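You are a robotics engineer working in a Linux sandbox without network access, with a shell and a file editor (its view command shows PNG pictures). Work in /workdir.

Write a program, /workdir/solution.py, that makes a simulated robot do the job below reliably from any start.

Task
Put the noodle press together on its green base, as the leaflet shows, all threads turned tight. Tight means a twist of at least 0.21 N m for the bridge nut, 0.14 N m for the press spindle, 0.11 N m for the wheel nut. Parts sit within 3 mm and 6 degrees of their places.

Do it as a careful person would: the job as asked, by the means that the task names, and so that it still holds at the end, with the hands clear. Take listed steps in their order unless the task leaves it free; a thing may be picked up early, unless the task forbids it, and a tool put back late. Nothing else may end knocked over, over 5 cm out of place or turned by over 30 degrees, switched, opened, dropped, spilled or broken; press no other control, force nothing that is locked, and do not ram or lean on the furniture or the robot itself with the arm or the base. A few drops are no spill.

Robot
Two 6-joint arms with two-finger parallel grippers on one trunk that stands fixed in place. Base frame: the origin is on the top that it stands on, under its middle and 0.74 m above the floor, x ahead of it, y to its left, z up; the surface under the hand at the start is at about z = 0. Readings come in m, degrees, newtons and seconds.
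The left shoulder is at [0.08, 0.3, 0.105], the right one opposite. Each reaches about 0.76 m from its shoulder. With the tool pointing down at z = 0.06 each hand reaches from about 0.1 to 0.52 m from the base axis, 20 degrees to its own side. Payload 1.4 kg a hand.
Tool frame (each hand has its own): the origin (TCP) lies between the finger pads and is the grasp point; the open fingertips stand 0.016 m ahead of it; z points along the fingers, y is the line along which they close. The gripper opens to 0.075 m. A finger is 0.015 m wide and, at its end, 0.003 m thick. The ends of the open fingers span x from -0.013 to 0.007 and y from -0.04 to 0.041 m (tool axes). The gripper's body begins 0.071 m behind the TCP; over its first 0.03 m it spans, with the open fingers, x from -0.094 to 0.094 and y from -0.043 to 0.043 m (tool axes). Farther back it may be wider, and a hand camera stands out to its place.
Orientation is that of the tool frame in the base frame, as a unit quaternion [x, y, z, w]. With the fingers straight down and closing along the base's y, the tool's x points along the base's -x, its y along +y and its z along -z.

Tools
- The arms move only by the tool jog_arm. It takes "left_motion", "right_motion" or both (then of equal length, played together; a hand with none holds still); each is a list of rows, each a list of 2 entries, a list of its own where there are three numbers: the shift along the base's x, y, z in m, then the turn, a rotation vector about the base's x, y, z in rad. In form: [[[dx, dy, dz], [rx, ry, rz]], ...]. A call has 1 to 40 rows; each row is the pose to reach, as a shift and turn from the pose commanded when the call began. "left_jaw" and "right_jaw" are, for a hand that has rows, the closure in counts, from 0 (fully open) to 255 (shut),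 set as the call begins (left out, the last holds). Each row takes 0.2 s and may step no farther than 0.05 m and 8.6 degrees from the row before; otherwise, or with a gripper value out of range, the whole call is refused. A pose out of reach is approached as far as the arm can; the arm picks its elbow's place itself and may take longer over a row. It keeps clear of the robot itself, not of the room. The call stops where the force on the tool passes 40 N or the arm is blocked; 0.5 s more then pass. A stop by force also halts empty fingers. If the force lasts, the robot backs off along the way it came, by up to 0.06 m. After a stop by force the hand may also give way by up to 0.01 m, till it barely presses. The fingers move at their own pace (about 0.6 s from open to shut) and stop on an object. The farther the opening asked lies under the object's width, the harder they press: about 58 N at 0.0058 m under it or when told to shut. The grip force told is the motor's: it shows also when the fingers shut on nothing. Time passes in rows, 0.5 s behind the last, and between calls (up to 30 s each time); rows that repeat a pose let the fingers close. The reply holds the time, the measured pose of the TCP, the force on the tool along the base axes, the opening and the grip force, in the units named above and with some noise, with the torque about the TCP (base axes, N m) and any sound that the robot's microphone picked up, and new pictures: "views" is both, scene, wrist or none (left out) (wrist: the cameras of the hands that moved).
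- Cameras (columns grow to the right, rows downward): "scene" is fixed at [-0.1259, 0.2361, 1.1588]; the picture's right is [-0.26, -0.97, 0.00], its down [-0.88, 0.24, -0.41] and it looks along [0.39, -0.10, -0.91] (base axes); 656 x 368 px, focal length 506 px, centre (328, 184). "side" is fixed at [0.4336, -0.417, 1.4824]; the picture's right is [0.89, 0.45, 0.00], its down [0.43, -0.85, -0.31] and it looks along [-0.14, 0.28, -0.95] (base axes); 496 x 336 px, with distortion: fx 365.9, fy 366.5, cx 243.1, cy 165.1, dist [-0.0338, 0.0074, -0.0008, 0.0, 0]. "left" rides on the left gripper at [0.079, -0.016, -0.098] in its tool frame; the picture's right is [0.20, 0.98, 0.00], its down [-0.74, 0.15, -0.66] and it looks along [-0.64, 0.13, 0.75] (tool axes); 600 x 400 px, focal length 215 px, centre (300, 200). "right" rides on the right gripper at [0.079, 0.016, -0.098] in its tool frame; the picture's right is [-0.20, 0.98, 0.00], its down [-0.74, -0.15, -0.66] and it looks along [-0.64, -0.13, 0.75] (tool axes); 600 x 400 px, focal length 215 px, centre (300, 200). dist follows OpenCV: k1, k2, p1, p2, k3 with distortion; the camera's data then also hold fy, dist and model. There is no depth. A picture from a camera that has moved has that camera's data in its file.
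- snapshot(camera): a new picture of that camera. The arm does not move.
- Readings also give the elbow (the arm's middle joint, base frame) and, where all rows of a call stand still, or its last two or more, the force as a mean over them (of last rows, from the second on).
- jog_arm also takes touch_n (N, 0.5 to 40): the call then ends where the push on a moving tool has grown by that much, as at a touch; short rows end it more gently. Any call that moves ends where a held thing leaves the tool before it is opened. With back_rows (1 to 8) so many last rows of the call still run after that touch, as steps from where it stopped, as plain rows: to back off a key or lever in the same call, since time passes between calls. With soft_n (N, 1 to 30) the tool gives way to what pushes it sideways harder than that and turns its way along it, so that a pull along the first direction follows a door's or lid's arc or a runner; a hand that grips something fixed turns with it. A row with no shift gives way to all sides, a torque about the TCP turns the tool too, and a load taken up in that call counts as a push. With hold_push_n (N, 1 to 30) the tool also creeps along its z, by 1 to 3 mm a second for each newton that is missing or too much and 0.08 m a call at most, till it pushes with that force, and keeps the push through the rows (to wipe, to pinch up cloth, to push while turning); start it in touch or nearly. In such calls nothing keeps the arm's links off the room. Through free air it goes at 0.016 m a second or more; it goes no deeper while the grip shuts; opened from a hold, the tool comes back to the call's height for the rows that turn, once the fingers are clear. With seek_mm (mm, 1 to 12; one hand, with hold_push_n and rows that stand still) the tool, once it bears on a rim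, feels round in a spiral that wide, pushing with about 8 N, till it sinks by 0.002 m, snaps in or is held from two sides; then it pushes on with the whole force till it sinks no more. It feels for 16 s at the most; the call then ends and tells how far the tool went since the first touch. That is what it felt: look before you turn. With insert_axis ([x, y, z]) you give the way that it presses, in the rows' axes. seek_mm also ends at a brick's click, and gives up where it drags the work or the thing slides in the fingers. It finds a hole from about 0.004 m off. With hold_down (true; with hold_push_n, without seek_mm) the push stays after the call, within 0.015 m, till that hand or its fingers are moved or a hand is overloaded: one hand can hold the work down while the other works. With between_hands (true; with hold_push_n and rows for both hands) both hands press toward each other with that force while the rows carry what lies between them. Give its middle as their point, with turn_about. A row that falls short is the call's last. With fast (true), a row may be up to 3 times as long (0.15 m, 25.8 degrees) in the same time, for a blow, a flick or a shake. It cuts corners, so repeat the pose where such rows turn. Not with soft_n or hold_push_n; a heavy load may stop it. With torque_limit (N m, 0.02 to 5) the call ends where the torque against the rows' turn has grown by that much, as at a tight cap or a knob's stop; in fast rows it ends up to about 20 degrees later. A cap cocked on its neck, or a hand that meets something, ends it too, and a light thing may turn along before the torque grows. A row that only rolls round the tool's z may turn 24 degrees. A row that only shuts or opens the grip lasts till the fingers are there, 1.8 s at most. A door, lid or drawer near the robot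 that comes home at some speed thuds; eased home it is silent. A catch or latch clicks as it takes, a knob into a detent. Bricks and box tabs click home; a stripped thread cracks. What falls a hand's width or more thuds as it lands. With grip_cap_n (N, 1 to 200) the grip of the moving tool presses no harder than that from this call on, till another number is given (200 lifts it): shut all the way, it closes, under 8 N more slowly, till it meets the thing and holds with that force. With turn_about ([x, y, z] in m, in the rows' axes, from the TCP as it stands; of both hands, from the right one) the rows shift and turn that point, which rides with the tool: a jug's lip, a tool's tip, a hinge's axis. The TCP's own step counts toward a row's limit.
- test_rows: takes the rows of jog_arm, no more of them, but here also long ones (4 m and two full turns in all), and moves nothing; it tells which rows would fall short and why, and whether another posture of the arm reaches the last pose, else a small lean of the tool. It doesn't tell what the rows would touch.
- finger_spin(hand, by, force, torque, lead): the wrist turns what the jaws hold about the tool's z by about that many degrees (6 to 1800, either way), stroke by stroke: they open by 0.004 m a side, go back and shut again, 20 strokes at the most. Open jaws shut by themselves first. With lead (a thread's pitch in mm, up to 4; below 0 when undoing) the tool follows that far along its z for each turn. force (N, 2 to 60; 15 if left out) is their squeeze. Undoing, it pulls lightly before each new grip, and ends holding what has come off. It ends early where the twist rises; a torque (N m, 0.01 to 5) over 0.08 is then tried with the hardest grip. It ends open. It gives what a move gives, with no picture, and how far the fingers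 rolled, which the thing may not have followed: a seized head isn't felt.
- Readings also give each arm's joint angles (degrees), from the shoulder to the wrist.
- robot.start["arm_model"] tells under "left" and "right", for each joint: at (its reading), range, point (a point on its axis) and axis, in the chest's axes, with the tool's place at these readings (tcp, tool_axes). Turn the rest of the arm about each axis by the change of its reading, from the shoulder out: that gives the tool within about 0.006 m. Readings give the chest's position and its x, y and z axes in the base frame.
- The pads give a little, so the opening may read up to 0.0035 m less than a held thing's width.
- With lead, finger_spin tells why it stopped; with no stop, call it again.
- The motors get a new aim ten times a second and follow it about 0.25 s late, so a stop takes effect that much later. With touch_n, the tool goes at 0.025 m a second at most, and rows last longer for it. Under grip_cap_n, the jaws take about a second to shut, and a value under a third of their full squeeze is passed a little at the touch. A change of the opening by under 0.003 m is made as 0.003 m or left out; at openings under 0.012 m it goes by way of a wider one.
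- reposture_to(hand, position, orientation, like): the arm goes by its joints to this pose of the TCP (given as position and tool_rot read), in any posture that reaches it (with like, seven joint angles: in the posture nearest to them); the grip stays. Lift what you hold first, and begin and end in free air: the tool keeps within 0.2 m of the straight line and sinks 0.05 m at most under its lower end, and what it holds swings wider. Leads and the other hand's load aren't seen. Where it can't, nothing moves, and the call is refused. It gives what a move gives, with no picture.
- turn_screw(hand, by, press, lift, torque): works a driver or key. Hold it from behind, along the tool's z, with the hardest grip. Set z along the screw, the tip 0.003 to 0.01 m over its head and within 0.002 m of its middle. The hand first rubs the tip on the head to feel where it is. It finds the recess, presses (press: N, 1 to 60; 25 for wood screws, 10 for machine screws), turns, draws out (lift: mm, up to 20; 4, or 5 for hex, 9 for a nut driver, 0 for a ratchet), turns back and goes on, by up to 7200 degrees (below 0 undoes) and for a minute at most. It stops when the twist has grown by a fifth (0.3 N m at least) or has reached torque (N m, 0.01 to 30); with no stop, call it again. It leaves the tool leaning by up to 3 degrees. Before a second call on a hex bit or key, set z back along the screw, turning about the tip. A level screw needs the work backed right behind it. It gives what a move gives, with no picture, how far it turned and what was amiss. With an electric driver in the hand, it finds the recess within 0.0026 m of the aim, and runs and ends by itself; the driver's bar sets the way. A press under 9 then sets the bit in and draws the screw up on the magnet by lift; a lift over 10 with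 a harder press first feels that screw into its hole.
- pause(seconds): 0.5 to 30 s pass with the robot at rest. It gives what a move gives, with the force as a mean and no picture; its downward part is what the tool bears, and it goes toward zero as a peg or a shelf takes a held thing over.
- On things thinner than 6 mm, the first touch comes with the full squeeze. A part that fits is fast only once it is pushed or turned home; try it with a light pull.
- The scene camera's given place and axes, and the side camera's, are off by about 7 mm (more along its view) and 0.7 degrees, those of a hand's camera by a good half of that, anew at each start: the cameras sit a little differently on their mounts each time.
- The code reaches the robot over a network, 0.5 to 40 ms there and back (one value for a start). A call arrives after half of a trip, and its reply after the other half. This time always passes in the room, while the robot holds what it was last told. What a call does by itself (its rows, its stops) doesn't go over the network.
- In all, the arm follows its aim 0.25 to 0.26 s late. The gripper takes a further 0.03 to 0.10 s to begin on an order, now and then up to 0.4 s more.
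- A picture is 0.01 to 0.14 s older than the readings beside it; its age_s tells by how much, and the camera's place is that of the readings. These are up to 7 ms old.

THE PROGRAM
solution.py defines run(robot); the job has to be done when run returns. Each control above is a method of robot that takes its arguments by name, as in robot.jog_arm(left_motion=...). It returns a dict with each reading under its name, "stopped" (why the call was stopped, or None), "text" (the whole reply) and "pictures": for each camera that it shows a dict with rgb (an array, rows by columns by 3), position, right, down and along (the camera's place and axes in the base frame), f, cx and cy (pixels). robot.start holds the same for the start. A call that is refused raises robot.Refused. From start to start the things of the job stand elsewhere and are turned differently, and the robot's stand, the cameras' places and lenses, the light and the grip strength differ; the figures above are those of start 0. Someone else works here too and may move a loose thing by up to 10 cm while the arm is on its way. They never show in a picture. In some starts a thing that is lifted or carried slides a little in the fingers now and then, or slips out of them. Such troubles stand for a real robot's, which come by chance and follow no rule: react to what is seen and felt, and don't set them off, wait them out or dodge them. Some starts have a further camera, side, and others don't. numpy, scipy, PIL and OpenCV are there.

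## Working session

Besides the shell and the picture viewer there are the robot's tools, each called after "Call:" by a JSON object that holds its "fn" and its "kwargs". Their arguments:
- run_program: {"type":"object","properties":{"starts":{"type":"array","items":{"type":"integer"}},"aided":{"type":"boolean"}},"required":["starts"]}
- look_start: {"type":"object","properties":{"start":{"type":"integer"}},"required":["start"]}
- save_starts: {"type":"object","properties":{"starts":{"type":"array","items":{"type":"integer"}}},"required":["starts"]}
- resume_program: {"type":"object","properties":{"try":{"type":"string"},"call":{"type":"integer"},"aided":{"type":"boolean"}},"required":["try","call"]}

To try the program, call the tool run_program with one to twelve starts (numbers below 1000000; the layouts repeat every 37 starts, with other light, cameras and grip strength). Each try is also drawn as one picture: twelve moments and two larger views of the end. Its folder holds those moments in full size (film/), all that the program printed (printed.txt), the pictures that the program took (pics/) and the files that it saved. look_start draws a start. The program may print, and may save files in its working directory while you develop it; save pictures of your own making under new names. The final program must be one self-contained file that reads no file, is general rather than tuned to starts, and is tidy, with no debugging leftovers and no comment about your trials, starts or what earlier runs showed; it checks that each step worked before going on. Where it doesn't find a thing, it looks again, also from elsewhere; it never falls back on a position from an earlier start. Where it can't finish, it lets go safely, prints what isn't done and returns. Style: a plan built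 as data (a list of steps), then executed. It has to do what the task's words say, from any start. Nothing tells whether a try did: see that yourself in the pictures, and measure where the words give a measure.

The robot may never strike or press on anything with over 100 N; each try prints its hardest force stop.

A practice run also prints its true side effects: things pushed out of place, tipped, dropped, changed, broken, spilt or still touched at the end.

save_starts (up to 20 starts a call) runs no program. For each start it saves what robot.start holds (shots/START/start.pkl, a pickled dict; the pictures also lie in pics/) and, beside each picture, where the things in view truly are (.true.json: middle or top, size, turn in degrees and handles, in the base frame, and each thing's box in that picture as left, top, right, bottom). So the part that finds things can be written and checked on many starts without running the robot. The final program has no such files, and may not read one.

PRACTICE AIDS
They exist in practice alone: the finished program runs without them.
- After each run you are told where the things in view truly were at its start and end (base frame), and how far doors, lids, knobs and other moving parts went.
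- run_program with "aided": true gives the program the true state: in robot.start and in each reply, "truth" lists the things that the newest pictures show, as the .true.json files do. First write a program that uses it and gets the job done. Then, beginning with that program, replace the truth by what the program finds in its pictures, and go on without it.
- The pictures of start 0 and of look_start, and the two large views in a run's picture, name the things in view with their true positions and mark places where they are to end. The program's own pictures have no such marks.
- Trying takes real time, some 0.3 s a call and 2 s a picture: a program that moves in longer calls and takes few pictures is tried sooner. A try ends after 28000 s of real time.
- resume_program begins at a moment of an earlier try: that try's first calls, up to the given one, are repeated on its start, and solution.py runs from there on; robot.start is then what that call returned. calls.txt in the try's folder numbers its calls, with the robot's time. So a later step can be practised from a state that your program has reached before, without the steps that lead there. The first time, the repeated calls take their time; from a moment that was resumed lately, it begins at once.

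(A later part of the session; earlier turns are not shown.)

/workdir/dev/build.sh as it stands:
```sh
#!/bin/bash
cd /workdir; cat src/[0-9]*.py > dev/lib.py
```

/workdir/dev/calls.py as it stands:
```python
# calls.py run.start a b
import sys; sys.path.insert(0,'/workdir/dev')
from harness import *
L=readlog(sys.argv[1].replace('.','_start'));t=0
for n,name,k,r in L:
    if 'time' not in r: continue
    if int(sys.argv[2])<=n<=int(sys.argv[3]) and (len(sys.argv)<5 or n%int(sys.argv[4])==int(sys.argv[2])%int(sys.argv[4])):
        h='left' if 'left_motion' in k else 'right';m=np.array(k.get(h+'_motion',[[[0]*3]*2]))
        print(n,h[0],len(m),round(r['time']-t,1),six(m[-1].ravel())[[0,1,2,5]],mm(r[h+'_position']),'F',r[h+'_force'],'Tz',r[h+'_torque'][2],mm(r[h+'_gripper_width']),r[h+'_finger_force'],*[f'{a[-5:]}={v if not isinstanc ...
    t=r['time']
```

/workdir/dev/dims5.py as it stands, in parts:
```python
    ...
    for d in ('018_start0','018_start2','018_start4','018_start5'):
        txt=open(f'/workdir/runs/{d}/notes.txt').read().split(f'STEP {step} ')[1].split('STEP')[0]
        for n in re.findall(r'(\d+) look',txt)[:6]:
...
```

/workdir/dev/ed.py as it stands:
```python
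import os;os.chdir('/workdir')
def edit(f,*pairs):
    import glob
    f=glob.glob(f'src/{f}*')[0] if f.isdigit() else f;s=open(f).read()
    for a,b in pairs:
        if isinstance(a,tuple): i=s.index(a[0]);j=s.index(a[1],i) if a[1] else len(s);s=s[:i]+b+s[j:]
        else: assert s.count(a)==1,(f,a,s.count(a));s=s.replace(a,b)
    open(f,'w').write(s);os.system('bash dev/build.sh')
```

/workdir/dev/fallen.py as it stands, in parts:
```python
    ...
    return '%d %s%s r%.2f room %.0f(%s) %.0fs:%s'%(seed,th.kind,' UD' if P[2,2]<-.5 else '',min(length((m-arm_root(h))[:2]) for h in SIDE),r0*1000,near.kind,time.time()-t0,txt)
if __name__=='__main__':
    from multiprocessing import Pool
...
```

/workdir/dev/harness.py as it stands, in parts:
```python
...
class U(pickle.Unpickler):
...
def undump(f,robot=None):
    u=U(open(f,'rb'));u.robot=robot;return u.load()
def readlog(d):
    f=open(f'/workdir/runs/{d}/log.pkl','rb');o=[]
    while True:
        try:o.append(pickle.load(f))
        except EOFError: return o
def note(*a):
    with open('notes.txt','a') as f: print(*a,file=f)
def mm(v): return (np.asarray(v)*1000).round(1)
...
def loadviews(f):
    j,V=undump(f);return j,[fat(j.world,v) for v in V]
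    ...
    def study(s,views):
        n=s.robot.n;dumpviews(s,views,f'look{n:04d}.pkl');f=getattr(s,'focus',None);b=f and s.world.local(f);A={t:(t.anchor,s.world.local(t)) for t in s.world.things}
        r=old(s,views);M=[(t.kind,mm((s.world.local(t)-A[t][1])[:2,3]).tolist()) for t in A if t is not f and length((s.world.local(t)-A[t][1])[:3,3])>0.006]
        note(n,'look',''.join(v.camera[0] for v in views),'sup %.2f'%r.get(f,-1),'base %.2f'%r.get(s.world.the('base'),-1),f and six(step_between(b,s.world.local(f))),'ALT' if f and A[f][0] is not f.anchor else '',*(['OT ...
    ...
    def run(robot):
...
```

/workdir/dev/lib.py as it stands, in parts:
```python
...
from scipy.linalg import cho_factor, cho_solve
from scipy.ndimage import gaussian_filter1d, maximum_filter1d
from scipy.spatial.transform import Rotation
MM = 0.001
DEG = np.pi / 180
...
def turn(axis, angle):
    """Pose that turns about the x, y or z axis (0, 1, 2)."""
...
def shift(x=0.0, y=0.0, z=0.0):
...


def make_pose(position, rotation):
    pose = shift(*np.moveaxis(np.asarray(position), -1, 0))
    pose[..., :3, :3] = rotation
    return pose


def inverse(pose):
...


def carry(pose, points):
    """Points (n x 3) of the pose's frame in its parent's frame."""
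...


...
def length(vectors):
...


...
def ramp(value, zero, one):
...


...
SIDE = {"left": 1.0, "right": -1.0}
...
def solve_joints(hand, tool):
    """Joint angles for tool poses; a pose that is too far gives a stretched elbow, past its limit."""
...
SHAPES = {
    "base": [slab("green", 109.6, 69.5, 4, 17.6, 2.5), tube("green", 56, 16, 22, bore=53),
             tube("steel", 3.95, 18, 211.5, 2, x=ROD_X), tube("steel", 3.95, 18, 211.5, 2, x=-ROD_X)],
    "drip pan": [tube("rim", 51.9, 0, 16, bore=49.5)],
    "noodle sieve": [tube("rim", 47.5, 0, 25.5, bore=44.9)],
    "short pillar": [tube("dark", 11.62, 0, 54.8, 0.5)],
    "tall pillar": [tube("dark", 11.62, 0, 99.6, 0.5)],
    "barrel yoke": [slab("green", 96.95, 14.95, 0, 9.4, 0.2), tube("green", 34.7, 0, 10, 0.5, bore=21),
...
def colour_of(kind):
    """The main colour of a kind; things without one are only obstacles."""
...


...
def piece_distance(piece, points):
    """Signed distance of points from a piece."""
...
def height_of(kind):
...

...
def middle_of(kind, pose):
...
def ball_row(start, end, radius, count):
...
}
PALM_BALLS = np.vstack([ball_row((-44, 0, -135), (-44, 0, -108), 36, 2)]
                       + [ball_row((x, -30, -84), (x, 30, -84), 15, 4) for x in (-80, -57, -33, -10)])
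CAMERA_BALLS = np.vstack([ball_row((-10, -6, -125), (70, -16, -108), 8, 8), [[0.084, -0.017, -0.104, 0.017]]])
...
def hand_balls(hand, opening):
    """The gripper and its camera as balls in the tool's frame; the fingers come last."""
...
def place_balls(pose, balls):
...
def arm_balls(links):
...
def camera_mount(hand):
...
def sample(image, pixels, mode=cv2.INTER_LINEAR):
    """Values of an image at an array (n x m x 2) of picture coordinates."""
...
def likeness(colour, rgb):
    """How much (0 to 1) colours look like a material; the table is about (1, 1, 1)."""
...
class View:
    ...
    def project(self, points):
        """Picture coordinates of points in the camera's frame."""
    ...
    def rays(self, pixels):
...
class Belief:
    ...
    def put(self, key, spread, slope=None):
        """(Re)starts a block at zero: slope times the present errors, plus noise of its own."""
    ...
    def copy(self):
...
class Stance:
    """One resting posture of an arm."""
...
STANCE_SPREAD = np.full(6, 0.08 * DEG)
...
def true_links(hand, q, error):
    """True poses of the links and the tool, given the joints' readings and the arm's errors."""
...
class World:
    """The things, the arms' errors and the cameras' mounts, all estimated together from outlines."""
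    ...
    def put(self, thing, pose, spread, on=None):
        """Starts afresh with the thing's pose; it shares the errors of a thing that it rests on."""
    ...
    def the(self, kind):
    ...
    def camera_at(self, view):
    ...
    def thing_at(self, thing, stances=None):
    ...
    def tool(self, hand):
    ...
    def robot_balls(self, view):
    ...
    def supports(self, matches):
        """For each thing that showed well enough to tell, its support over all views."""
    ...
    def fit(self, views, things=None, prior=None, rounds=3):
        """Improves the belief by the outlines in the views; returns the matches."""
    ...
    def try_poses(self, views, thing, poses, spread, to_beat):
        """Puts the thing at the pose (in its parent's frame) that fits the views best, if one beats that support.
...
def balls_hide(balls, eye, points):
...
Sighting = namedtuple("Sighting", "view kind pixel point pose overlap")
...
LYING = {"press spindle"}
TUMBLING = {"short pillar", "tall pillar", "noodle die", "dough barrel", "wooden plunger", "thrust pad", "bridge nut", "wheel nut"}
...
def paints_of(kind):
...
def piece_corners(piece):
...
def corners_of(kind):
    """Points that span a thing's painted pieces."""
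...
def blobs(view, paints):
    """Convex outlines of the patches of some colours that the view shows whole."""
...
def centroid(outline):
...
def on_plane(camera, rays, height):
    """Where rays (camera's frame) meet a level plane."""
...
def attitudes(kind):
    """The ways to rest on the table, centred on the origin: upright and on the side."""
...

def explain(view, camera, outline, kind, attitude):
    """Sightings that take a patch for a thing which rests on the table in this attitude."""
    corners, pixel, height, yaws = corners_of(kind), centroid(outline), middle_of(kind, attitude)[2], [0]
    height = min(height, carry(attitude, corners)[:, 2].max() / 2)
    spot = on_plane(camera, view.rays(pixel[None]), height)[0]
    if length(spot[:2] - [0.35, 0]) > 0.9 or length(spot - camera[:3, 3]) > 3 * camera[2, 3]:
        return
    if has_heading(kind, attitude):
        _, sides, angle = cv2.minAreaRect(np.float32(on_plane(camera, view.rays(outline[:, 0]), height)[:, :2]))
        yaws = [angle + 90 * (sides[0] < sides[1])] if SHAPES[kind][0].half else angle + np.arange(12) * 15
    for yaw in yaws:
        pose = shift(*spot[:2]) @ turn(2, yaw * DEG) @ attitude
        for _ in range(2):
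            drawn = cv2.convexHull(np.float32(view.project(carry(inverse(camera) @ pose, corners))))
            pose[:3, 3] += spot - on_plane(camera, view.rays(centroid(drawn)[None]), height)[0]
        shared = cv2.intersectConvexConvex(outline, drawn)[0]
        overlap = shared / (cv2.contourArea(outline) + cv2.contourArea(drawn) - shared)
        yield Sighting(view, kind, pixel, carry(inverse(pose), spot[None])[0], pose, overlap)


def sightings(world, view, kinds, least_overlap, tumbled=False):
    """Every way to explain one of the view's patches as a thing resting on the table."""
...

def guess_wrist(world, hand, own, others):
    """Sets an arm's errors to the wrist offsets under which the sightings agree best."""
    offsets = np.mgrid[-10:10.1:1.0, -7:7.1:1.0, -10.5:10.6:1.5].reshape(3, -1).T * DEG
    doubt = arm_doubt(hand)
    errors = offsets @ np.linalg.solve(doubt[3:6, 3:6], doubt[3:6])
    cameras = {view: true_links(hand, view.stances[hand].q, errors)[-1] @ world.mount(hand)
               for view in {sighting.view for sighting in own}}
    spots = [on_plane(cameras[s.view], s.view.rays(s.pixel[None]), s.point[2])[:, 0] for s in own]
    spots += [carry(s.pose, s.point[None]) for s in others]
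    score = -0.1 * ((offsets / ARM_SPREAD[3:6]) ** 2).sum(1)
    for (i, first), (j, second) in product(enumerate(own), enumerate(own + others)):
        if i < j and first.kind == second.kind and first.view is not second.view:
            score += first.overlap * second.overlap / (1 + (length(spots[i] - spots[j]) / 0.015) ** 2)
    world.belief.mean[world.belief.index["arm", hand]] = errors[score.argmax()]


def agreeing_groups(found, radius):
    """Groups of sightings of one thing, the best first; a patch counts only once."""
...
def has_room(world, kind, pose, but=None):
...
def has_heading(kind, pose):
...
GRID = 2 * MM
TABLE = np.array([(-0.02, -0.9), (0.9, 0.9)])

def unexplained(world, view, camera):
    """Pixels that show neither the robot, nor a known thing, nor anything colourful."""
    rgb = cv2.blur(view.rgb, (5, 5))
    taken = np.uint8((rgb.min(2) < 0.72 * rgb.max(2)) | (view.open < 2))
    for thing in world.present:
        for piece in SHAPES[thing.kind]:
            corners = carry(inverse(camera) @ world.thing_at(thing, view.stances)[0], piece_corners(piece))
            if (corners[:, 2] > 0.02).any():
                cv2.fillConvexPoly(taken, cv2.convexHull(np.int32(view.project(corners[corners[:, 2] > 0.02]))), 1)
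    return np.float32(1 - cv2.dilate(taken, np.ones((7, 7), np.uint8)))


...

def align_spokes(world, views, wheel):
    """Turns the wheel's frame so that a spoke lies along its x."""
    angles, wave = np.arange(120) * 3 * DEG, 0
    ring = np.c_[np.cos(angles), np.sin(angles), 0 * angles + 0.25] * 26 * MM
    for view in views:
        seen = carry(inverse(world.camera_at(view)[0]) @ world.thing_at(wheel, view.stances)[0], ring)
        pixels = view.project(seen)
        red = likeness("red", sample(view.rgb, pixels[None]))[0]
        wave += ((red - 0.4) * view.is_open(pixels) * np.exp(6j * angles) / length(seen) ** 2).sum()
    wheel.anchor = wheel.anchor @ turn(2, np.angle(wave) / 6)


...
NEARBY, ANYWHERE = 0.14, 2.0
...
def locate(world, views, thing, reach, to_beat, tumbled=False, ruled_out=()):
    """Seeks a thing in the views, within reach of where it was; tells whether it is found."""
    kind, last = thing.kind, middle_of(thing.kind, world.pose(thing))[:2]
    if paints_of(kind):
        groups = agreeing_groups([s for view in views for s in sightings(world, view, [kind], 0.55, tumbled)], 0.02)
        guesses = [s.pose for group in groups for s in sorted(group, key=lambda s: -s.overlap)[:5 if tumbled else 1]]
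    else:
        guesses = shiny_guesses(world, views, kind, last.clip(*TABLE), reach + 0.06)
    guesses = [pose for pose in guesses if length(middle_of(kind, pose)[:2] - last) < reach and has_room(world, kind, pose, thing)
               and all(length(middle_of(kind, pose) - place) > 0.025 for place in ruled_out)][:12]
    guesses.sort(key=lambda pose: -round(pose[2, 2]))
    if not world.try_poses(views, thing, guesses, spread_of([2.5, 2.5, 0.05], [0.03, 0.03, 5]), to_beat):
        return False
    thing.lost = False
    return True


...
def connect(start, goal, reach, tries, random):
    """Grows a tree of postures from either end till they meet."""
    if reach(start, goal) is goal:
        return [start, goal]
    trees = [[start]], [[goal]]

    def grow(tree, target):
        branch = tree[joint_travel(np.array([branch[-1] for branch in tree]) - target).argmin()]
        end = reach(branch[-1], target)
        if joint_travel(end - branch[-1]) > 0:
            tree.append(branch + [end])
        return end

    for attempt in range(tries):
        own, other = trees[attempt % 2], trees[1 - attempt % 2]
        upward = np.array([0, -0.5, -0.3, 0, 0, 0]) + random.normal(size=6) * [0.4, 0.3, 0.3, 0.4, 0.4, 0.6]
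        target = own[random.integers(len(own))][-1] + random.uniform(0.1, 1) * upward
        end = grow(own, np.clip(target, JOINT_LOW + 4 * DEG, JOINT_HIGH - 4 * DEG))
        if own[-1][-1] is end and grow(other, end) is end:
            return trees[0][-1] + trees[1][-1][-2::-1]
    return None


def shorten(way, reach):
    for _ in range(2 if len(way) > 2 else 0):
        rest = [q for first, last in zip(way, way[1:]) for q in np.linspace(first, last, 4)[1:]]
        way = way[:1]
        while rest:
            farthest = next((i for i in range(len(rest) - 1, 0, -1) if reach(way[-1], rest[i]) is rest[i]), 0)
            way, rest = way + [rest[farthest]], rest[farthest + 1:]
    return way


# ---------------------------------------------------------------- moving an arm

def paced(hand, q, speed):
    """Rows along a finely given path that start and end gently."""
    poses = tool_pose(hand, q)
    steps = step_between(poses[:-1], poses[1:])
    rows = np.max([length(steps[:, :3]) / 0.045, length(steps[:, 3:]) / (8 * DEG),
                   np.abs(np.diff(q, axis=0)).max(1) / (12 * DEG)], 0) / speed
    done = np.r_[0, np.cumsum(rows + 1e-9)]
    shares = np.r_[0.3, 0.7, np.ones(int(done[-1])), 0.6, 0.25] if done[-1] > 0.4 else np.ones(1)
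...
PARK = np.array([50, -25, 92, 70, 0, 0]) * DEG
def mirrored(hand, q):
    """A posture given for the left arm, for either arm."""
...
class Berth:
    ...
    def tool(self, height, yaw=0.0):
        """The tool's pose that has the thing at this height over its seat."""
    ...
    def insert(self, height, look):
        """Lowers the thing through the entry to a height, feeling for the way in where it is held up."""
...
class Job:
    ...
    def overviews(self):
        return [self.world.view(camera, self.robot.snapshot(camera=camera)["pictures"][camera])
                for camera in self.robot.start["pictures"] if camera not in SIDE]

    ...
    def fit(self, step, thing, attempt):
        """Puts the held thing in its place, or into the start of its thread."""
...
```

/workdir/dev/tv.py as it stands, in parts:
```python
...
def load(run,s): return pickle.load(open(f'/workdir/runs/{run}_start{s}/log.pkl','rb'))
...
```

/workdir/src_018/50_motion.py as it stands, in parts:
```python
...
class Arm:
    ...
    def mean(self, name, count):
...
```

View /workdir/v/a.png

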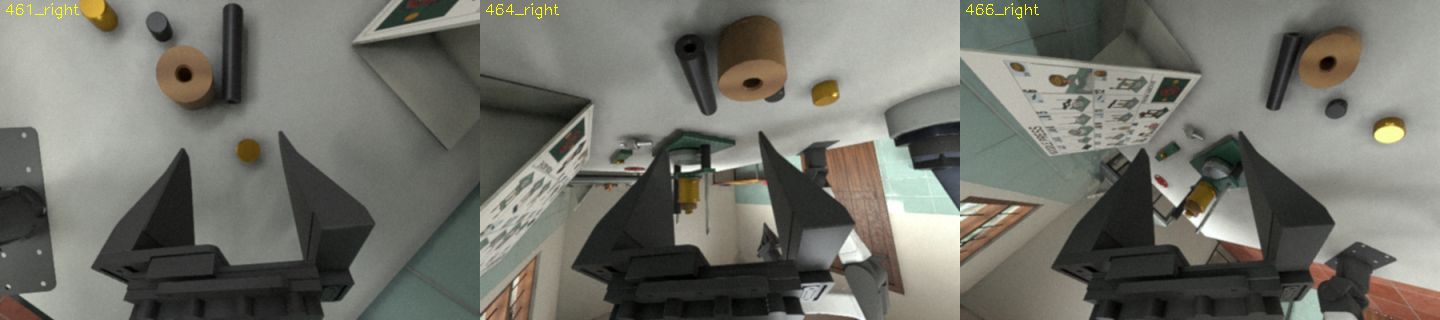

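```bash
cd /workdir; export OMP_NUM_THREADS=1; cat runs/027_start64/pics/461_right.json | tr -d '\n ' | cut -c1-500; echo; cat > dev/t1.py <<'E'
from harness import *
import json
def view(d,name,w):
    hand=name.split('_')[1];p=json.load(open(f'/workdir/runs/{d}/pics/{name}.json'));p['rgb']=cv2.imread(f'/workdir/runs/{d}/pics/{name}.png')[...,::-1].copy()
    C=make_pose(p['position'],Rotation.from_matrix(np.array([p['right'],p['down'],p['along']]).T).as_matrix())
    st={h:Stance(h,mirrored(h,PARK),.075) for h in SIDE};st[hand]=Stance(hand,solve_joints(hand,C@inverse(camera_mount(hand))),.075)
    for s in st.values(): w.belief.put(s,STANCE_SPREAD)
    w.stances=st;return w.view(hand,p)
if __name__=='__main__':
    w=World();ims=[]
    for n in ('418_right','422_left','461_right','464_right'):
        v=view('027_start64',n,w);S=sightings(w,v,['tall pillar'],0.3,True);print(n,w.white[v.camera],sorted([(round(s.overlap,2),s.pixel.round().tolist()) for s in S])[-3:])
        L=likeness('dark',cv2.GaussianBlur(v.rgb,(0,0),.7));im=np.uint8(np.dstack([L]*3)*255);cv2.polylines(im,[np.int32(o) for o in blobs(v,['dark'])],True,(0,0,255));ims.append(np.hstack([v.raw[...,::-1],im]))
    cv2.imwrite('/workdir/v/a.png',cv2.resize(np.vstack([np.hstack(ims[:2]),np.hstack(ims[2:])]),None,fx=.65,fy=.65,interpolation=cv2.INTER_AREA))
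E
cd dev; python t1.py
```

```text
{"position":[0.3061,-0.2384,0.2121],"right":[0.9973,-0.0436,0.0585],"down":[-0.0485,-0.9952,0.0848],"along":[0.0545,-0.0874,-0.9946],"f":214.9,"cx":300.0,"cy":200.0,"age_s":0.027}

418_right [151. 152. 146.] [(0.54, [227.0, 125.0]), (0.55, [231.0, 38.0]), (0.74, [231.0, 38.0])]
422_left [152. 147. 139.] [(0.36, [175.0, 137.0]), (0.38, [175.0, 137.0]), (0.48, [175.0, 137.0])]
461_right [138. 139. 133.] [(0.47, [280.0, 82.0]), (0.47, [544.0, 69.0]), (0.51, [520.0, 16.0])]
464_right [149. 151. 144.] [(0.43, [293.0, 71.0]), (0.43, [293.0, 71.0]), (0.44, [293.0, 71.0])]
```

View /workdir/v/a.png

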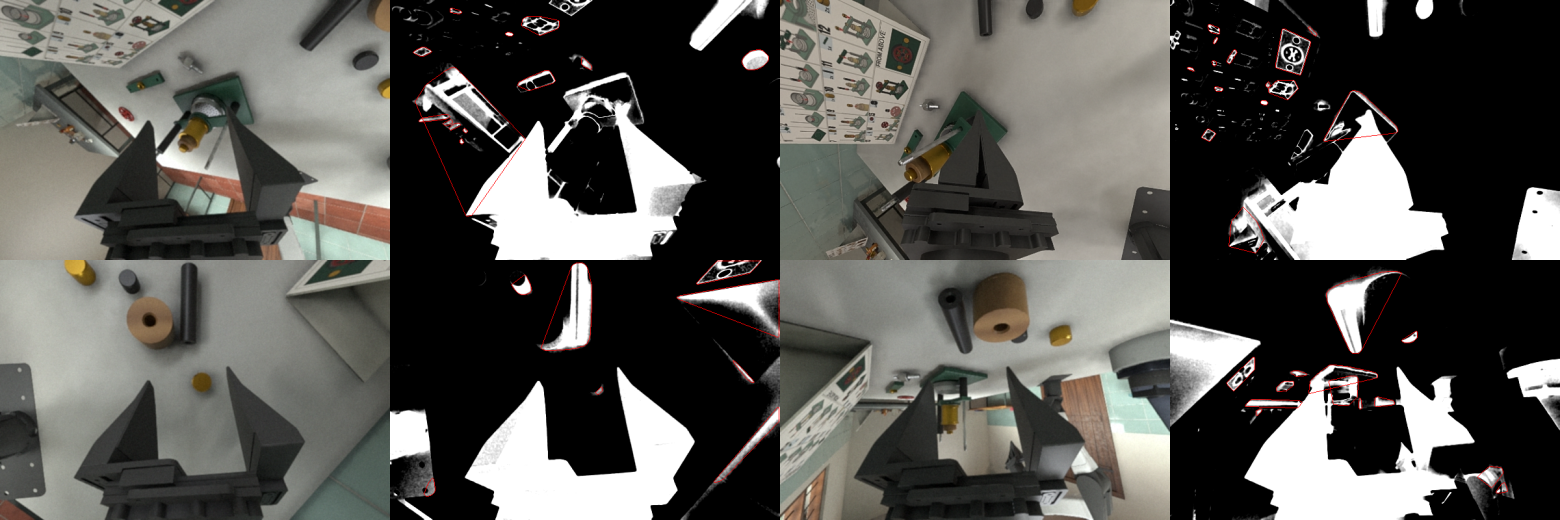

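```bash
cd /workdir/dev; export OMP_NUM_THREADS=1; python calls.py 026.7 352 366; echo; python calls.py 026.8 520 534; grep -v "stops so far" ../runs/026_start7/notes.txt | awk '$1>=330 && $1<=368' | cut -c1-200
```

```text
353 r 1 1.0 [0. 0. 0. 0.] [ 177.  -407.3  108.7] F [0.1, -0.1, 0.9] Tz -0.02 35.3 0.1 t_jaw=136 
354 r 20 4.5 [ 39.7 116.1 -46.9 -66.2] [ 218.8 -292.6   61.3] F [0.2, 0.8, -0.6] Tz 0.04 35.3 0.0 
355 r 1 0.8 [0. 0. 0. 0.] [ 218.8 -292.6   61.4] F [-0.1, -0.3, 0.1] Tz -0.01 35.3 0.1 views=wrist 
356 r 5 1.8 [ -3.1   1.6 -33.8  -0.4] [ 214.9 -290.3   29.6] F [-0.1, -0.2, 0.7] Tz 0.0 35.3 0.1 
357 r 1 0.7 [0. 0. 0. 0.] [ 214.9 -290.3   29.7] F [-0.7, -0.3, 0.1] Tz 0.02 35.3 0.1 views=wrist 
358 r 4 1.6 [  0.9  -0.9 -17.2   0. ] [ 215.3 -289.9   20. ] F [0.2, -1.5, 6.9] Tz 0.15 35.3 0.0 
359 r 1 0.7 [ 0.4 -1.4 -7.7  0. ] [ 215.2 -290.4   19.5] F [-1.1, -0.8, 12.4] Tz 0.13 35.3 0.1 
360 r 1 0.7 [ 0.5 -0.8 -7.2  0.2] [ 215.3 -290.6   19.3] F [1.0, -1.6, 17.4] Tz 0.13 35.3 0.0 
361 r 1 0.7 [ 0.4 -0.6 -6.9  0.2] [ 215.9 -290.6   18.3] F [0.6, -2.9, 21.0] Tz -0.06 35.3 0.0 
362 r 1 1.3 [-0.1 -0.6 -5.9 -0. ] [ 213.6 -289.2   23.4] F [-0.5, -0.6, 0.5] Tz -0.03 35.3 0.0 stopped in row 1 (right hand): the arm was blocked (hand on something outside); 
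363 r 1 0.7 [0. 0. 0. 0.] [ 215.2 -290.2   21.1] F [0.0, -0.6, 1.5] Tz 0.0 35.3 0.1 
364 r 1 0.7 [0. 0. 0. 0.] [ 215.2 -290.2   21.1] F [0.1, -0.1, 1.5] Tz 0.02 35.3 0.1 t_jaw=136 
365 r 5 1.5 [-1.4  1.2 52.4  0. ] [ 212.2 -288.    67.8] F [-0.4, -0.2, -0.1] Tz -0.02 35.3 0.0 
366 r 1 0.8 [0. 0. 0. 0.] [ 212.3 -288.2   67.8] F [0.0, 0.2, -0.4] Tz 0.04 35.3 0.1 views=wrist 

521 r 1 0.8 [0. 0. 0. 0.] [ 221.1 -361.2   75.8] F [-0.5, -0.4, -1.6] Tz -0.02 35.0 0.1 t_jaw=136 
522 r 9 2.3 [ -1.2 -10.   -6.1  -0.2] [ 220. -371.   70.] F [-0.3, 1.0, -0.4] Tz -0.02 35.0 0.1 
523 r 1 0.7 [0. 0. 0. 0.] [ 220. -371.   70.] F [-0.3, 0.8, 0.2] Tz 0.02 35.0 0.1 views=wrist 
524 r 5 1.6 [ -1.1  -1.6 -35.7  -0.3] [ 219.  -373.    36.6] F [0.5, 0.0, 0.4] Tz 0.0 35.0 0.1 
525 r 1 0.8 [0. 0. 0. 0.] [ 219.  -373.    36.7] F [-0.2, 0.1, -0.2] Tz -0.01 35.0 0.2 views=wrist 
526 r 4 1.4 [ -0.5   0.3 -17.1  -0.2] [ 218.5 -373.2   26.9] F [0.1, 0.4, 8.4] Tz 0.13 35.0 0.1 
527 r 1 0.7 [ 0.   0.6 -7.4  0. ] [ 218.8 -373.2   26.7] F [1.2, -0.8, 14.3] Tz 0.28 34.7 0.1 
528 r 1 0.7 [-0.3  0.6 -7.3  0.2] [ 219.7 -373.2   26.1] F [-1.6, -2.2, 19.1] Tz 0.03 34.7 0.1 
529 r 1 0.8 [-1.1  0.5 -6.6  0.2] [ 218.5 -372.5   25.1] F [1.4, -3.5, 23.0] Tz 0.32 34.7 0.0 
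530 r 1 0.7 [ 0.2 -0.1 -5.7  0.3] [ 219.  -372.2   24.7] F [-3.5, -2.6, 27.0] Tz -0.24 34.7 0.2 
531 r 1 0.7 [0. 0. 0. 0.] [ 218.9 -372.1   24.8] F [-1.8, -2.1, 25.7] Tz -0.06 34.7 0.0 
532 r 1 0.7 [0. 0. 0. 0.] [ 218.9 -372.1   24.8] F [-1.9, -2.8, 26.1] Tz -0.05 34.7 0.0 t_jaw=136 
533 r 5 1.5 [ 0.8  0.9 50.   0. ] [ 218.2 -369.4   40.5] F [0.6, -0.1, -1.0] Tz 0.0 35.0 0.1 
534 r 1 0.8 [0. 0. 0. 0.] [ 218.7 -370.1   40.7] F [0.1, 0.2, -0.4] Tz -0.02 35.0 0.1 views=wrist 
333 look l sup 0.93 base 0.73 [0.5 0.1 0.  0.2 0.1 0.2] 
333 STATE picked 23.0 t=683
336 look lr sup 0.86 base 0.80 [-0.3  0.1  0.5 -0.3 -0.1 -0. ] 
338 look lr sup 0.83 base -1.00 [ 0.  0.  0.  0. -0.  0.] 
349 look lr sup 0.79 base -1.00 [-0.7 -0.1 -0.   0.   0.   0.1] 
352 choose right 48 [ 0.34 -0.08]
355 look r sup 0.93 base -1.00 [ 0.4 -0.4  0.  -0.  -0.  -0.2]  OTHERS [('press spindle', [18.5, 72.9])]
357 look r sup 0.62 base -1.00 [-0.  -0.1  0.  -0.  -0.  -0. ] 
366 look r sup 0.86 base -1.00 [-0.   0.3  0.   0.   0.   0. ] 
367 choose right 48 [ 0.34 -0.08]
```

```bash
cd /workdir/dev; export OMP_NUM_THREADS=1; grep -B4 "didn't get" ../runs/026_start*/notes.txt | grep -v "stops so far" | grep -E "choose|look" | cut -c9-90; cat > t2.py <<'E'
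from harness import *
for d,n in (('026_start7',357),('026_start8',525),('026_start7',842),('026_start9',435)):
    try: j,V=loadviews(f'/workdir/runs/{d}/look{n:04d}.pkl')
    except Exception as e: print(e);continue
    j.study(V);w=j.world;h=V[0].camera;L={a:r for a,_,_,r in readlog(d)}
    for k in (1,2):
        w.note(L[n+k]);T=w.tool(h);P=np.array([(-94,43,-71),(-94,-43,-71),(-94,0,-71),(-13,17,16),(-13,-17,16),(7,17,16),(7,-17,16)])*MM
        B=place_balls(T,hand_balls(h,.035));A=arm_balls(true_links(h,w.stances[h].q,w.belief['arm',h]))
        print(d,n+k,L[n+k][h+'_force'],L[n+k][h+'_torque'],T[2,:3].round(2),mm(T[:3,3]),mm(carry(T,P)[:,2]),mm((B[:,2]-B[:,3])[:18].min()),mm((A[:,2]-A[:,3]).min()))
E
python t2.py
```

```text
026_start7/notes.txt-366 look r sup 0.86 base -1.00 [-0.   0.3  0.   0.   0.   0. 
026_start7/notes.txt-381 look r sup 0.83 base -1.00 [ 0.1 -0.  -0.   0.   0.   0.1
026_start7/notes.txt-421 look r sup 0.99 base -1.00 [ 0.2  0.1 -0.   0.   0.   0. 
026_start7/notes.txt-436 look r sup 0.98 base -1.00 [0.4 0.4 0.  0.  0.  0.1] 
026_start7/notes.txt-531 look r sup 0.80 base -1.00 [ 0.1  0.2  0.  -0.  -0.   0.1
026_start7/notes.txt-604 look r sup 0.99 base 0.69 [ 0.2 -0.2  0.  -0.  -0.  -0. ]
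026_start7/notes.txt-852 look r sup 0.84 base -1.00 [ 0.1 -0.3  0.  -0.  -0.  -0.1
026_start7/notes.txt-1038 look l sup 0.95 base -1.00 [-0.1 -0.   0.  -0.  -0.   0.
026_start7/notes.txt-1083 look r sup 0.89 base -1.00 [-0.1  0.2 -0.  -0.  -0.  -0.
026_start8/notes.txt-520 choose right 48 [0.18 0.  ]
026_start8/notes.txt-523 look r sup 0.94 base -1.00 [-0.  -0.7 -0.   0.  -0.  -0.1
026_start8/notes.txt-525 look r sup 0.72 base -1.00 [-0.  -0.   0.  -0.  -0.  -0.1
026_start8/notes.txt-534 look r sup 0.74 base -1.00 [ 0.3  0.1  0.  -0.   0.   0. 
026_start8/notes.txt-562 choose right 48 [0.18 0.  ]
026_start8/notes.txt-565 look r sup 0.96 base -1.00 [ 0.2 -0.3  0.   0.  -0.  -0.1
026_start8/notes.txt-567 look r sup 0.79 base -1.00 [-0.1 -0.1  0.   0.  -0.  -0.1
026_start8/notes.txt-576 look r sup 0.76 base -1.00 [ 0.1  0.1  0.  -0.  -0.  -0. 
026_start9/notes.txt-430 choose left 48 [0.5  0.04]
026_start9/notes.txt-433 look l sup 0.92 base -1.00 [-0.3  0.1 -0.  -0.  -0.   0. 
026_start9/notes.txt-435 look l sup 0.73 base -1.00 [ 0.  0. -0. -0. -0. -0.] 
026_start9/notes.txt-444 look l sup 0.87 base -1.00 [ 0.2 -0.1 -0.  -0.  -0.  -0.1
026_start9/notes.txt-445 choose left 48 [ 0.14 -0.12]
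026_start9/notes.txt-448 look l sup 0.95 base -1.00 [-0. -0. -0. -0. -0.  0.] 
026_start9/notes.txt-450 look l sup 0.77 base -1.00 [ 0.  0. -0. -0. -0.  0.] 
026_start9/notes.txt-459 look l sup 0.93 base -1.00 [ 0.1  0.1 -0.  -0.  -0.  -0. 
026_start7 358 [0.2, -1.5, 6.9] [-0.74, -0.47, 0.15] [ 0.68 -0.   -0.74] [ 220.9 -283.9   23.8] [12.4 12.5 12.4  3.2  3.2 16.7 16.7] 16.4 35.8
026_start7 359 [-1.1, -0.8, 12.4] [-1.16, -0.67, 0.13] [ 0.68 -0.   -0.74] [ 220.8 -284.5   23.3] [11.8 11.9 11.9  2.7  2.7 16.2 16.3] 15.9 35.2
026_start8 526 [0.1, 0.4, 8.4] [-0.87, 0.18, 0.13] [ 0.67  0.01 -0.74] [ 218.9 -364.    23.4] [13.3 12.8 13.1  3.   2.8 16.4 16.2] 16.9 38.4
026_start8 527 [1.2, -0.8, 14.3] [-1.48, 0.33, 0.28] [ 0.67 -0.   -0.74] [ 219.3 -364.1   23.3] [12.5 12.6 12.6  2.7  2.8 16.2 16.2] 16.6 37.5
[Errno 2] No such file or directory: '/workdir/runs/026_start7/look0842.pkl'
026_start9 436 [-0.9, 1.5, 5.2] [0.48, 0.42, -0.09] [ 0.67  0.01 -0.74] [216.9 443.   22.3] [12.2 11.7 12.   1.8  1.6 15.2 15. ] 15.8 42.6
026_start9 437 [-2.0, -0.6, 8.5] [0.92, 0.5, 0.01] [ 0.67  0.01 -0.74] [216.9 443.   22.1] [12.  11.4 11.7  1.6  1.4 15.  14.8] 15.5 42.2
```

```bash
cd /workdir/dev; export OMP_NUM_THREADS=1; cat > e1.py <<'E'
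from ed import edit
edit('20',('''PALM_BALLS = np.vstack([ball_row((-44, 0, -135), (-44, 0, -108), 36, 2)]
''','''PALM_BALLS = np.vstack([ball_row((-44, 0, -135), (-44, 0, -108), 36, 2), ball_row((-85, -32, -62), (-85, 32, -62), 10, 4)]
'''))
edit('40',
('''def explain(view, camera, outline, kind, attitude):
    """Sightings that take a patch for a thing which rests on the table in this attitude."""
    corners, pixel, height, yaws = corners_of(kind), centroid(outline), middle_of(kind, attitude)[2], [0]
    height = min(height, carry(attitude, corners)[:, 2].max() / 2)
''','''def explain(view, camera, outline, kind):
    """The sighting that takes a patch for a thing which stands on the table, if it can be there."""
    corners, pixel = corners_of(kind), centroid(outline)
    height = corners[:, 2].max() / 2
'''),
(('''        return
    if has_heading(kind, attitude):''','def guess_wrist'),'''        return None
    pose = shift(*spot[:2])
    if has_heading(kind, pose):
        _, sides, angle = cv2.minAreaRect(np.float32(on_plane(camera, view.rays(outline[:, 0]), height)[:, :2]))
        pose = pose @ turn(2, (angle + 90 * (sides[0] < sides[1])) * DEG)
    for _ in range(2):
        drawn = cv2.convexHull(np.float32(view.project(carry(inverse(camera) @ pose, corners))))
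        pose[:3, 3] += spot - on_plane(camera, view.rays(centroid(drawn)[None]), height)[0]
    shared = cv2.intersectConvexConvex(outline, drawn)[0]
    overlap = shared / (cv2.contourArea(outline) + cv2.contourArea(drawn) - shared)
    return Sighting(view, kind, pixel, carry(inverse(pose), spot[None])[0], pose, overlap)


def sightings(world, view, kinds, least_overlap):
    """Every way to explain one of the view's patches as a thing standing on the table."""
    camera = world.camera_at(view)[0]
    found = [explain(view, camera, outline, kind) for paints in dict.fromkeys(filter(None, map(paints_of, kinds)))
             for outline, kind in product(blobs(view, paints), kinds) if paints_of(kind) == paints]
    return [sighting for sighting in found if sighting and sighting.overlap > least_overlap]


'''),
(('def unexplained(','def align_spokes'),'''def floor_height(world, spots):
    """How high what lies at these spots (x, y) rests: on the table or on the base's plate."""
    plate, base = SHAPES["base"][0], world.pose(world.the("base"))
    return plate.high * (np.abs((spots - base[:2, 3]) @ base[:2, :2]) < plate.half).all(-1)


def unexplained(world, view, camera, kind):
    """Pixels that may show a lost thing: not the gripper or a known thing nor, for bare steel, anything colourful."""
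    rgb, painted = cv2.blur(view.rgb, (5, 5)), bool(paints_of(kind))
    taken = np.uint8((rgb.min(2) < 0.72 * rgb.max(2)) & (not painted) | (view.open < 2))
    for thing in world.present:
        for piece in SHAPES[thing.kind]:
            corners = carry(inverse(camera) @ world.thing_at(thing, view.stances)[0], piece_corners(piece))
            if (corners[:, 2] > 0.02).any() and not (painted and piece is SHAPES["base"][0]):
                cv2.fillConvexPoly(taken, cv2.convexHull(np.int32(view.project(corners[corners[:, 2] > 0.02]))), 1)
    return np.float32(1 - cv2.dilate(taken, np.ones((3, 3) if painted else (7, 7), np.uint8)))


def telltale(colour, view, pixels):
    """What gives a material away at a grid of pixels: bright ridges, edges or its paint.

    An edge is a complex number whose angle is twice that of its normal.
    """
    if colour == "rim":
        raised = cv2.morphologyEx(cv2.GaussianBlur(view.rgb.mean(2), (0, 0), 0.6), cv2.MORPH_TOPHAT, np.ones((5, 5), np.uint8))
        return sample(raised**2 / (raised**2 + 0.05**2), pixels)
    if colour == "steel":
        slopes = np.gradient(cv2.GaussianBlur(sample(view.rgb.mean(2), pixels), (0, 0), 0.6))
        slope = slopes[0] + 1j * slopes[1]
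        return slope**2 / (np.abs(slope) ** 2 + 0.04**2)
    return likeness(colour, sample(cv2.GaussianBlur(view.rgb, (0, 0), 0.7), pixels))


def level_map(world, views, spots, kind):
    """What gives a kind of thing away, averaged over the views on a grid of spots."""
    total, weights = 0.0, 1.0
    for view in views:
        camera = world.camera_at(view)[0]
        seen = carry(inverse(camera), spots)
        pixels = view.project(seen)
        coarse = spots[::4, ::4]
        hidden = balls_hide(world.robot_balls(view), camera[:3, 3], coarse.reshape(-1, 3)).reshape(coarse.shape[:2])
        weight = (sample(unexplained(world, view, camera, kind), pixels) * cv2.resize(np.float32(~hidden), spots.shape[1::-1])
                  * (seen[..., 2] > 0.02) * (view.focal[0] / 200) * camera[2, 3] ** 2 / length(seen) ** 3)
        total, weights = total + weight * telltale(colour_of(kind), view, pixels), weights + weight
    return total / weights


def template(kind, pose, height):
    """The pattern that a thing with this pose leaves on a level map at that height."""
    x, y = np.mgrid[-30:31, -30:31] * GRID
    if colour_of(kind) == "rim":
        off = (np.hypot(x, y) - (SHAPES[kind][0].radius + SHAPES[kind][0].bore) / 2) / (2.5 * MM)
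        ring = (1 - off**2) * np.exp(-off**2 / 2)
        return ring / ring.clip(0).sum()
    local = carry(inverse(pose), np.dstack([x, y, 0 * x + height]))
    away = np.min([piece_distance(piece, local) for piece in SHAPES[kind]], 0)
    inside = ramp(away, GRID / 2, -GRID / 2)
    if colour_of(kind) == "steel":
        slopes = np.gradient(cv2.GaussianBlur(inside, (0, 0), 0.8))
        edge = (slopes[0] + 1j * slopes[1]) ** 2
        return (edge - gaussian_filter(edge, 8)) / np.abs(edge).sum()
    border = (away < 0.008) - inside
    return inside / inside.sum() - border / border.sum()


def likely_poses(world, views, kind, attitude, middle, reach, count):
    """The likeliest poses of a thing that rests in this attitude within reach of a place."""
    low, high = np.maximum(middle - reach, TABLE[0]), np.minimum(middle + reach, TABLE[1])
    x, y = np.mgrid[low[0]:high[0]:GRID, low[1]:high[1]:GRID]
    z, height = floor_height(world, np.dstack([x, y])), middle_of(kind, attitude)[2] * (2 if colour_of(kind) == "rim" else 1)
    field = level_map(world, views, np.dstack([x, y, z + height]), kind)
    poses = turn(2, np.arange(24 if has_heading(kind, attitude) else 1) * 15 * DEG) @ attitude
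    scores = np.array([sum(cv2.filter2D(np.float32(part(field)), -1, part(pattern).copy()) for part in (np.real, np.imag))
                       for pattern in (template(kind, pose, height) for pose in poses)])
    squat = has_heading(kind, attitude) and 1.2 * height < height_of(kind) < 2.5 * height
    best, guesses = scores.max(0), []
    for _ in range(count):
        cell = np.unravel_index(best.argmax(), best.shape)
        pose = poses[scores[:, cell[0], cell[1]].argmax()]
        guesses += [shift(x[cell], y[cell], z[cell]) @ turn(2, yaw * DEG) @ pose for yaw in range(0, 180, 45 if squat else 180)]
        best[np.hypot(x - x[cell], y - y[cell]) < 0.04] = -np.inf
    return guesses


'''),
(('''    if paints_of(kind):
        groups = agreeing''','''    if not world.try_poses(views, thing, guesses'''),'''    search = partial(likely_poses, world, views, kind, middle=last.clip(*TABLE), reach=reach + 0.06)
    if tumbled and kind in TUMBLING:
        guesses = [pose for attitude in attitudes(kind) for pose in search(attitude, count=2 if reach < NEARBY else 4)]
    elif paints_of(kind):
        groups = agreeing_groups([s for view in views for s in sightings(world, view, [kind], 0.55)], 0.02)
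        guesses = [max(group, key=lambda s: s.overlap).pose for group in groups]
    else:
        guesses = search(attitudes(kind)[int(kind in LYING)], count=12)
    guesses = [pose for pose in guesses if length(middle_of(kind, pose)[:2] - last) < reach and has_room(world, kind, pose, thing)
               and all(length(middle_of(kind, pose) - place) > 0.025 for place in ruled_out)][:20]
'''))
edit('00',('import gaussian_filter1d,','import gaussian_filter, gaussian_filter1d,'))
E
python e1.py; cat > refind.py <<'E'
# refind.py run.start ... : replays the recorded searches with the present locate
import sys; sys.path.insert(0,'/workdir/dev')
from harness import *
import glob,json,re
def cases(d):
    L=readlog(d);N=[l.strip() for l in open(f'/workdir/runs/{d}/notes.txt') if 'stops so far' not in l]
    files=sorted({int(f.split('/')[-1].split('_')[0]) for f in glob.glob(f'/workdir/runs/{d}/pics/*.png')})[1:]
    P=[(n,name,k,r) for n,name,k,r in L if name=='snapshot' or k.get('views')];assert len(P)>=len(files),(len(P),len(files))
    out=[]
    for i,l in enumerate(N):
        if l.endswith(' FIND'):
            a=int(l.split()[0]);b=a
            for m in N[i+1:]:
                if m.split()[0].isdigit(): b=int(m.split()[0])
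                if 'FOUND' in m or 'TROUBLE' in m: break
            if 'nowhere' in m: b=next(p[0] for p in P if p[0]>b and p[1]=='snapshot')+1
            out.append((d,a,[(f,)+p for f,p in zip(files,P) if a<p[0]<=b],m[:70]))
    return out
def getview(w,d,f,name,k,r):
    if name!='snapshot': w.note(r)
    g=glob.glob(f'/workdir/runs/{d}/pics/{f:03d}_*.png')[0];p=json.load(open(g[:-3]+'json'));p['rgb']=cv2.imread(g)[...,::-1].copy()
    return w.view(g[:-4].split('_')[-1],p)
def one(c):
    d,a,P,old=c;j=undump(f'/workdir/runs/{d}/state{a:04d}.pkl');w=j.world;t=j.wanted;w.kept=[];kind=t.kind;j.robot=None
    if kind not in TUMBLING or not P: return
    T={(tuple(x['centre']),x['tilt']) for p in P for x in p[4].get('truth',[]) if x['name']==kind};txt='';t0=time.time();last=middle_of(kind,w.pose(t))
    def rep(tag,ok):
        m=middle_of(kind,w.pose(t));e=min(T,key=lambda x:length(m-x[0]),default=None)
        return ' | %s %s'%(tag,'-' if not ok else 's%.2f t%.0f '%(w.supports(w.fit(w.kept,[t])).get(t,0),np.degrees(np.arccos(w.pose(t)[2,2].clip(-1,1))))+('e%.0f/%.0f'%(length(m-e[0])*1000,e[1]) if e else str(m.round(2))))
    big=any(p[2]=='snapshot' for p in P);k=max(i for i,p in enumerate(P) if p[2]=='snapshot')+1 if big else len(P)-2
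    for i,(f,n,name,kw,r) in enumerate(P):
        if i==k: w.kept=[]
        v=getview(w,d,f,name,kw,r);w.kept.append(v)
        if i<min(2,k):
            if t.lost: j.study([v]);txt+=rep('v%d'%i,locate(w,w.kept,t,2*NEARBY,.6,True))
        elif i==k-1 and t.lost: w.fit(w.kept[2:]);txt+=rep('all',locate(w,w.kept,t,ANYWHERE,.5,True))
        elif i>=k: j.study([v]);t.lost=True;txt+=rep('i',locate(w,w.kept,t,.06,.4,True))
    return '%s %d %s d%.0f %s%s %.0fs  [%s]'%(d[9:],a,kind,length((last-middle_of(kind,w.pose(t)))[:2])*1000,'BIG' if big else '',txt,time.time()-t0,'ok' if 'FOUND' in old else old[8:30]+str([x for x in T]))
if __name__=='__main__':
    from multiprocessing import Pool
    C=[c for a in sys.argv[1:] for c in cases(a.split(':')[0].replace('.','_start')) if ':' not in a or c[1]==int(a.split(':')[1])]
    with Pool(2) as p:
        for r in p.imap(one,C):
            if r: print(r,flush=True)
E
timeout 570 python refind.py 026.6 026.8
```

```text
6 52 bridge nut d55  | v0 s0.94 t0 e2/180 | i s0.92 t0 e2/180 | i s0.90 t0 e1/180 3s  [ok]
6 160 short pillar d67  | v0 s1.00 t0 e1/0 | i s1.00 t0 e2/0 | i s0.96 t0 e1/0 2s  [ok]
6 210 wheel nut d44 BIG | v0 s0.88 t90 [ 0.47 -0.19  0.01] 2s  [it is nowhere to be se[]]
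6 250 wheel nut d43 BIG | v0 s0.86 t90 [ 0.47 -0.19  0.01] 2s  [it is nowhere to be se[]]
6 290 wheel nut d43 BIG | v0 s0.85 t90 [ 0.47 -0.19  0.01] 2s  [it is nowhere to be se[]]
6 330 wheel nut d43 BIG | v0 s0.85 t90 [ 0.47 -0.19  0.01] 2s  [it is nowhere to be se[]]
6 370 wheel nut d43 BIG | v0 s0.87 t90 [ 0.47 -0.19  0.01] 2s  [it is nowhere to be se[]]
6 421 thrust pad d98  | v0 s1.00 t0 [ 0.29 -0.49  0.01] | i s0.87 t0 [ 0.29 -0.49  0.01] | i s0.96 t0 [ 0.29 -0.49  0.01] 2s  [ok]
6 464 tall pillar d0  | v0 - | i - | i - 2s  [ok]
6 507 noodle die d35  | v0 s0.82 t0 e0/0 | i s0.92 t0 e0/0 | i s0.92 t0 e0/0 2s  [ok]
6 556 dough barrel d225 BIG | v0 - | v1 - | all s0.77 t90 e3/87 | i s0.66 t90 e3/87 | i s0.75 t90 e3/87 15s  [ok]
6 664 wooden plunger d55  | v0 s0.87 t90 e1/90 | i s0.84 t90 e1/90 | i s0.81 t90 e1/90 2s  [ok]
6 682 wooden plunger d19  | v0 s0.84 t90 e1/90 | i s0.83 t90 e1/90 | i s0.83 t90 e2/90 2s  [ok]
6 733 wooden plunger d74  | v0 s0.80 t90 e1/90 | i s0.90 t90 e1/90 | i s0.87 t90 e1/90 2s  [what was found is some[((0.208, 0.167, 0.02), 90)]]
6 741 wooden plunger d0 BIG | v0 s0.80 t90 e1/90 1s  [it is nowhere to be se[((0.208, 0.167, 0.02), 90)]]
6 781 wooden plunger d0  | v0 s0.74 t90 e1/90 | i s0.90 t90 e1/90 | i s0.88 t90 e1/90 2s  [what was found is some[((0.208, 0.167, 0.02), 90)]]
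8 49 dough barrel d90 BIG | v0 - | v1 - | all s0.73 t0 e3/0 15s  [it is nowhere to be se[((0.382, -0.336, 0.03), 0)]]
8 89 dough barrel d90 BIG | v0 - | v1 - | all s0.74 t0 e3/0 16s  [it is nowhere to be se[((0.382, -0.336, 0.03), 0)]]
8 129 dough barrel d90 BIG | v0 - | v1 - | all s0.73 t0 e3/0 15s  [it is nowhere to be se[((0.382, -0.336, 0.03), 0)]]
8 169 dough barrel d90 BIG | v0 - | v1 - | all s0.72 t0 e3/0 14s  [it is nowhere to be se[((0.382, -0.336, 0.03), 0)]]
8 209 dough barrel d90 BIG | v0 - | v1 - | all s0.74 t0 e3/0 14s  [it is nowhere to be se[((0.382, -0.336, 0.03), 0)]]
8 260 wooden plunger d99  | v0 - | v1 s0.86 t90 e2/90 | i s0.79 t90 e3/90 | i s0.82 t90 e4/90 3s  [ok]
8 341 bridge nut d27  | v0 s0.99 t90 e2/88 | i s0.99 t90 e3/88 | i s0.98 t90 e3/88 2s  [ok]
8 448 short pillar d51  | v0 s0.99 t90 e3/90 | i s0.98 t90 e3/90 | i s0.99 t90 e3/90 2s  [ok]
8 485 short pillar d34  | v0 s0.94 t90 e3/90 | i s1.00 t90 e3/90 | i s0.99 t90 e3/90 2s  [ok]
8 1077 wheel nut d61  | v0 s1.00 t0 [ 0.24 -0.09  0.01] | i s0.99 t0 [ 0.24 -0.09  0.01] | i s0.94 t0 [ 0.24 -0.09  0.01] 2s  [ok]
8 1127 thrust pad d102  | v0 s0.98 t0 [ 0.65 -0.05  0.01] | i s0.85 t0 [ 0.65 -0.05  0.01] | i s0.89 t0 [ 0.65 -0.05  0.01] 2s  [ok]
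8 1169 tall pillar d117  | v0 s0.91 t90 [0.55 0.13 0.01] | i s0.60 t90 [0.54 0.13 0.01] | i s0.68 t90 [0.55 0.13 0.01] 2s  [what was found is some[]]
8 1176 tall pillar d1 BIG | v0 s0.83 t90 [0.54 0.13 0.01] 1s  [it is nowhere to be se[]]
8 1218 tall pillar d0  | v0 s0.79 t90 [0.54 0.13 0.01] | i s0.62 t90 [0.54 0.13 0.01] | i s0.64 t90 [0.54 0.13 0.01] 2s  [what was found is some[]]
8 1224 tall pillar d7 BIG | v0 s0.79 t90 [0.54 0.13 0.01] 1s  [it is nowhere to be se[]]
8 1266 tall pillar d6  | v0 s0.85 t90 [0.54 0.13 0.01] | i s0.63 t90 [0.54 0.13 0.01] | i s0.69 t90 [0.54 0.13 0.01] 2s  [what was found is some[]]
8 1283 noodle die d26  | v0 s0.96 t0 [ 0.37 -0.06  0.01] | i s0.87 t0 [ 0.37 -0.06  0.01] | i s0.84 t0 [ 0.37 -0.06  0.01] 2s  [ok]
```

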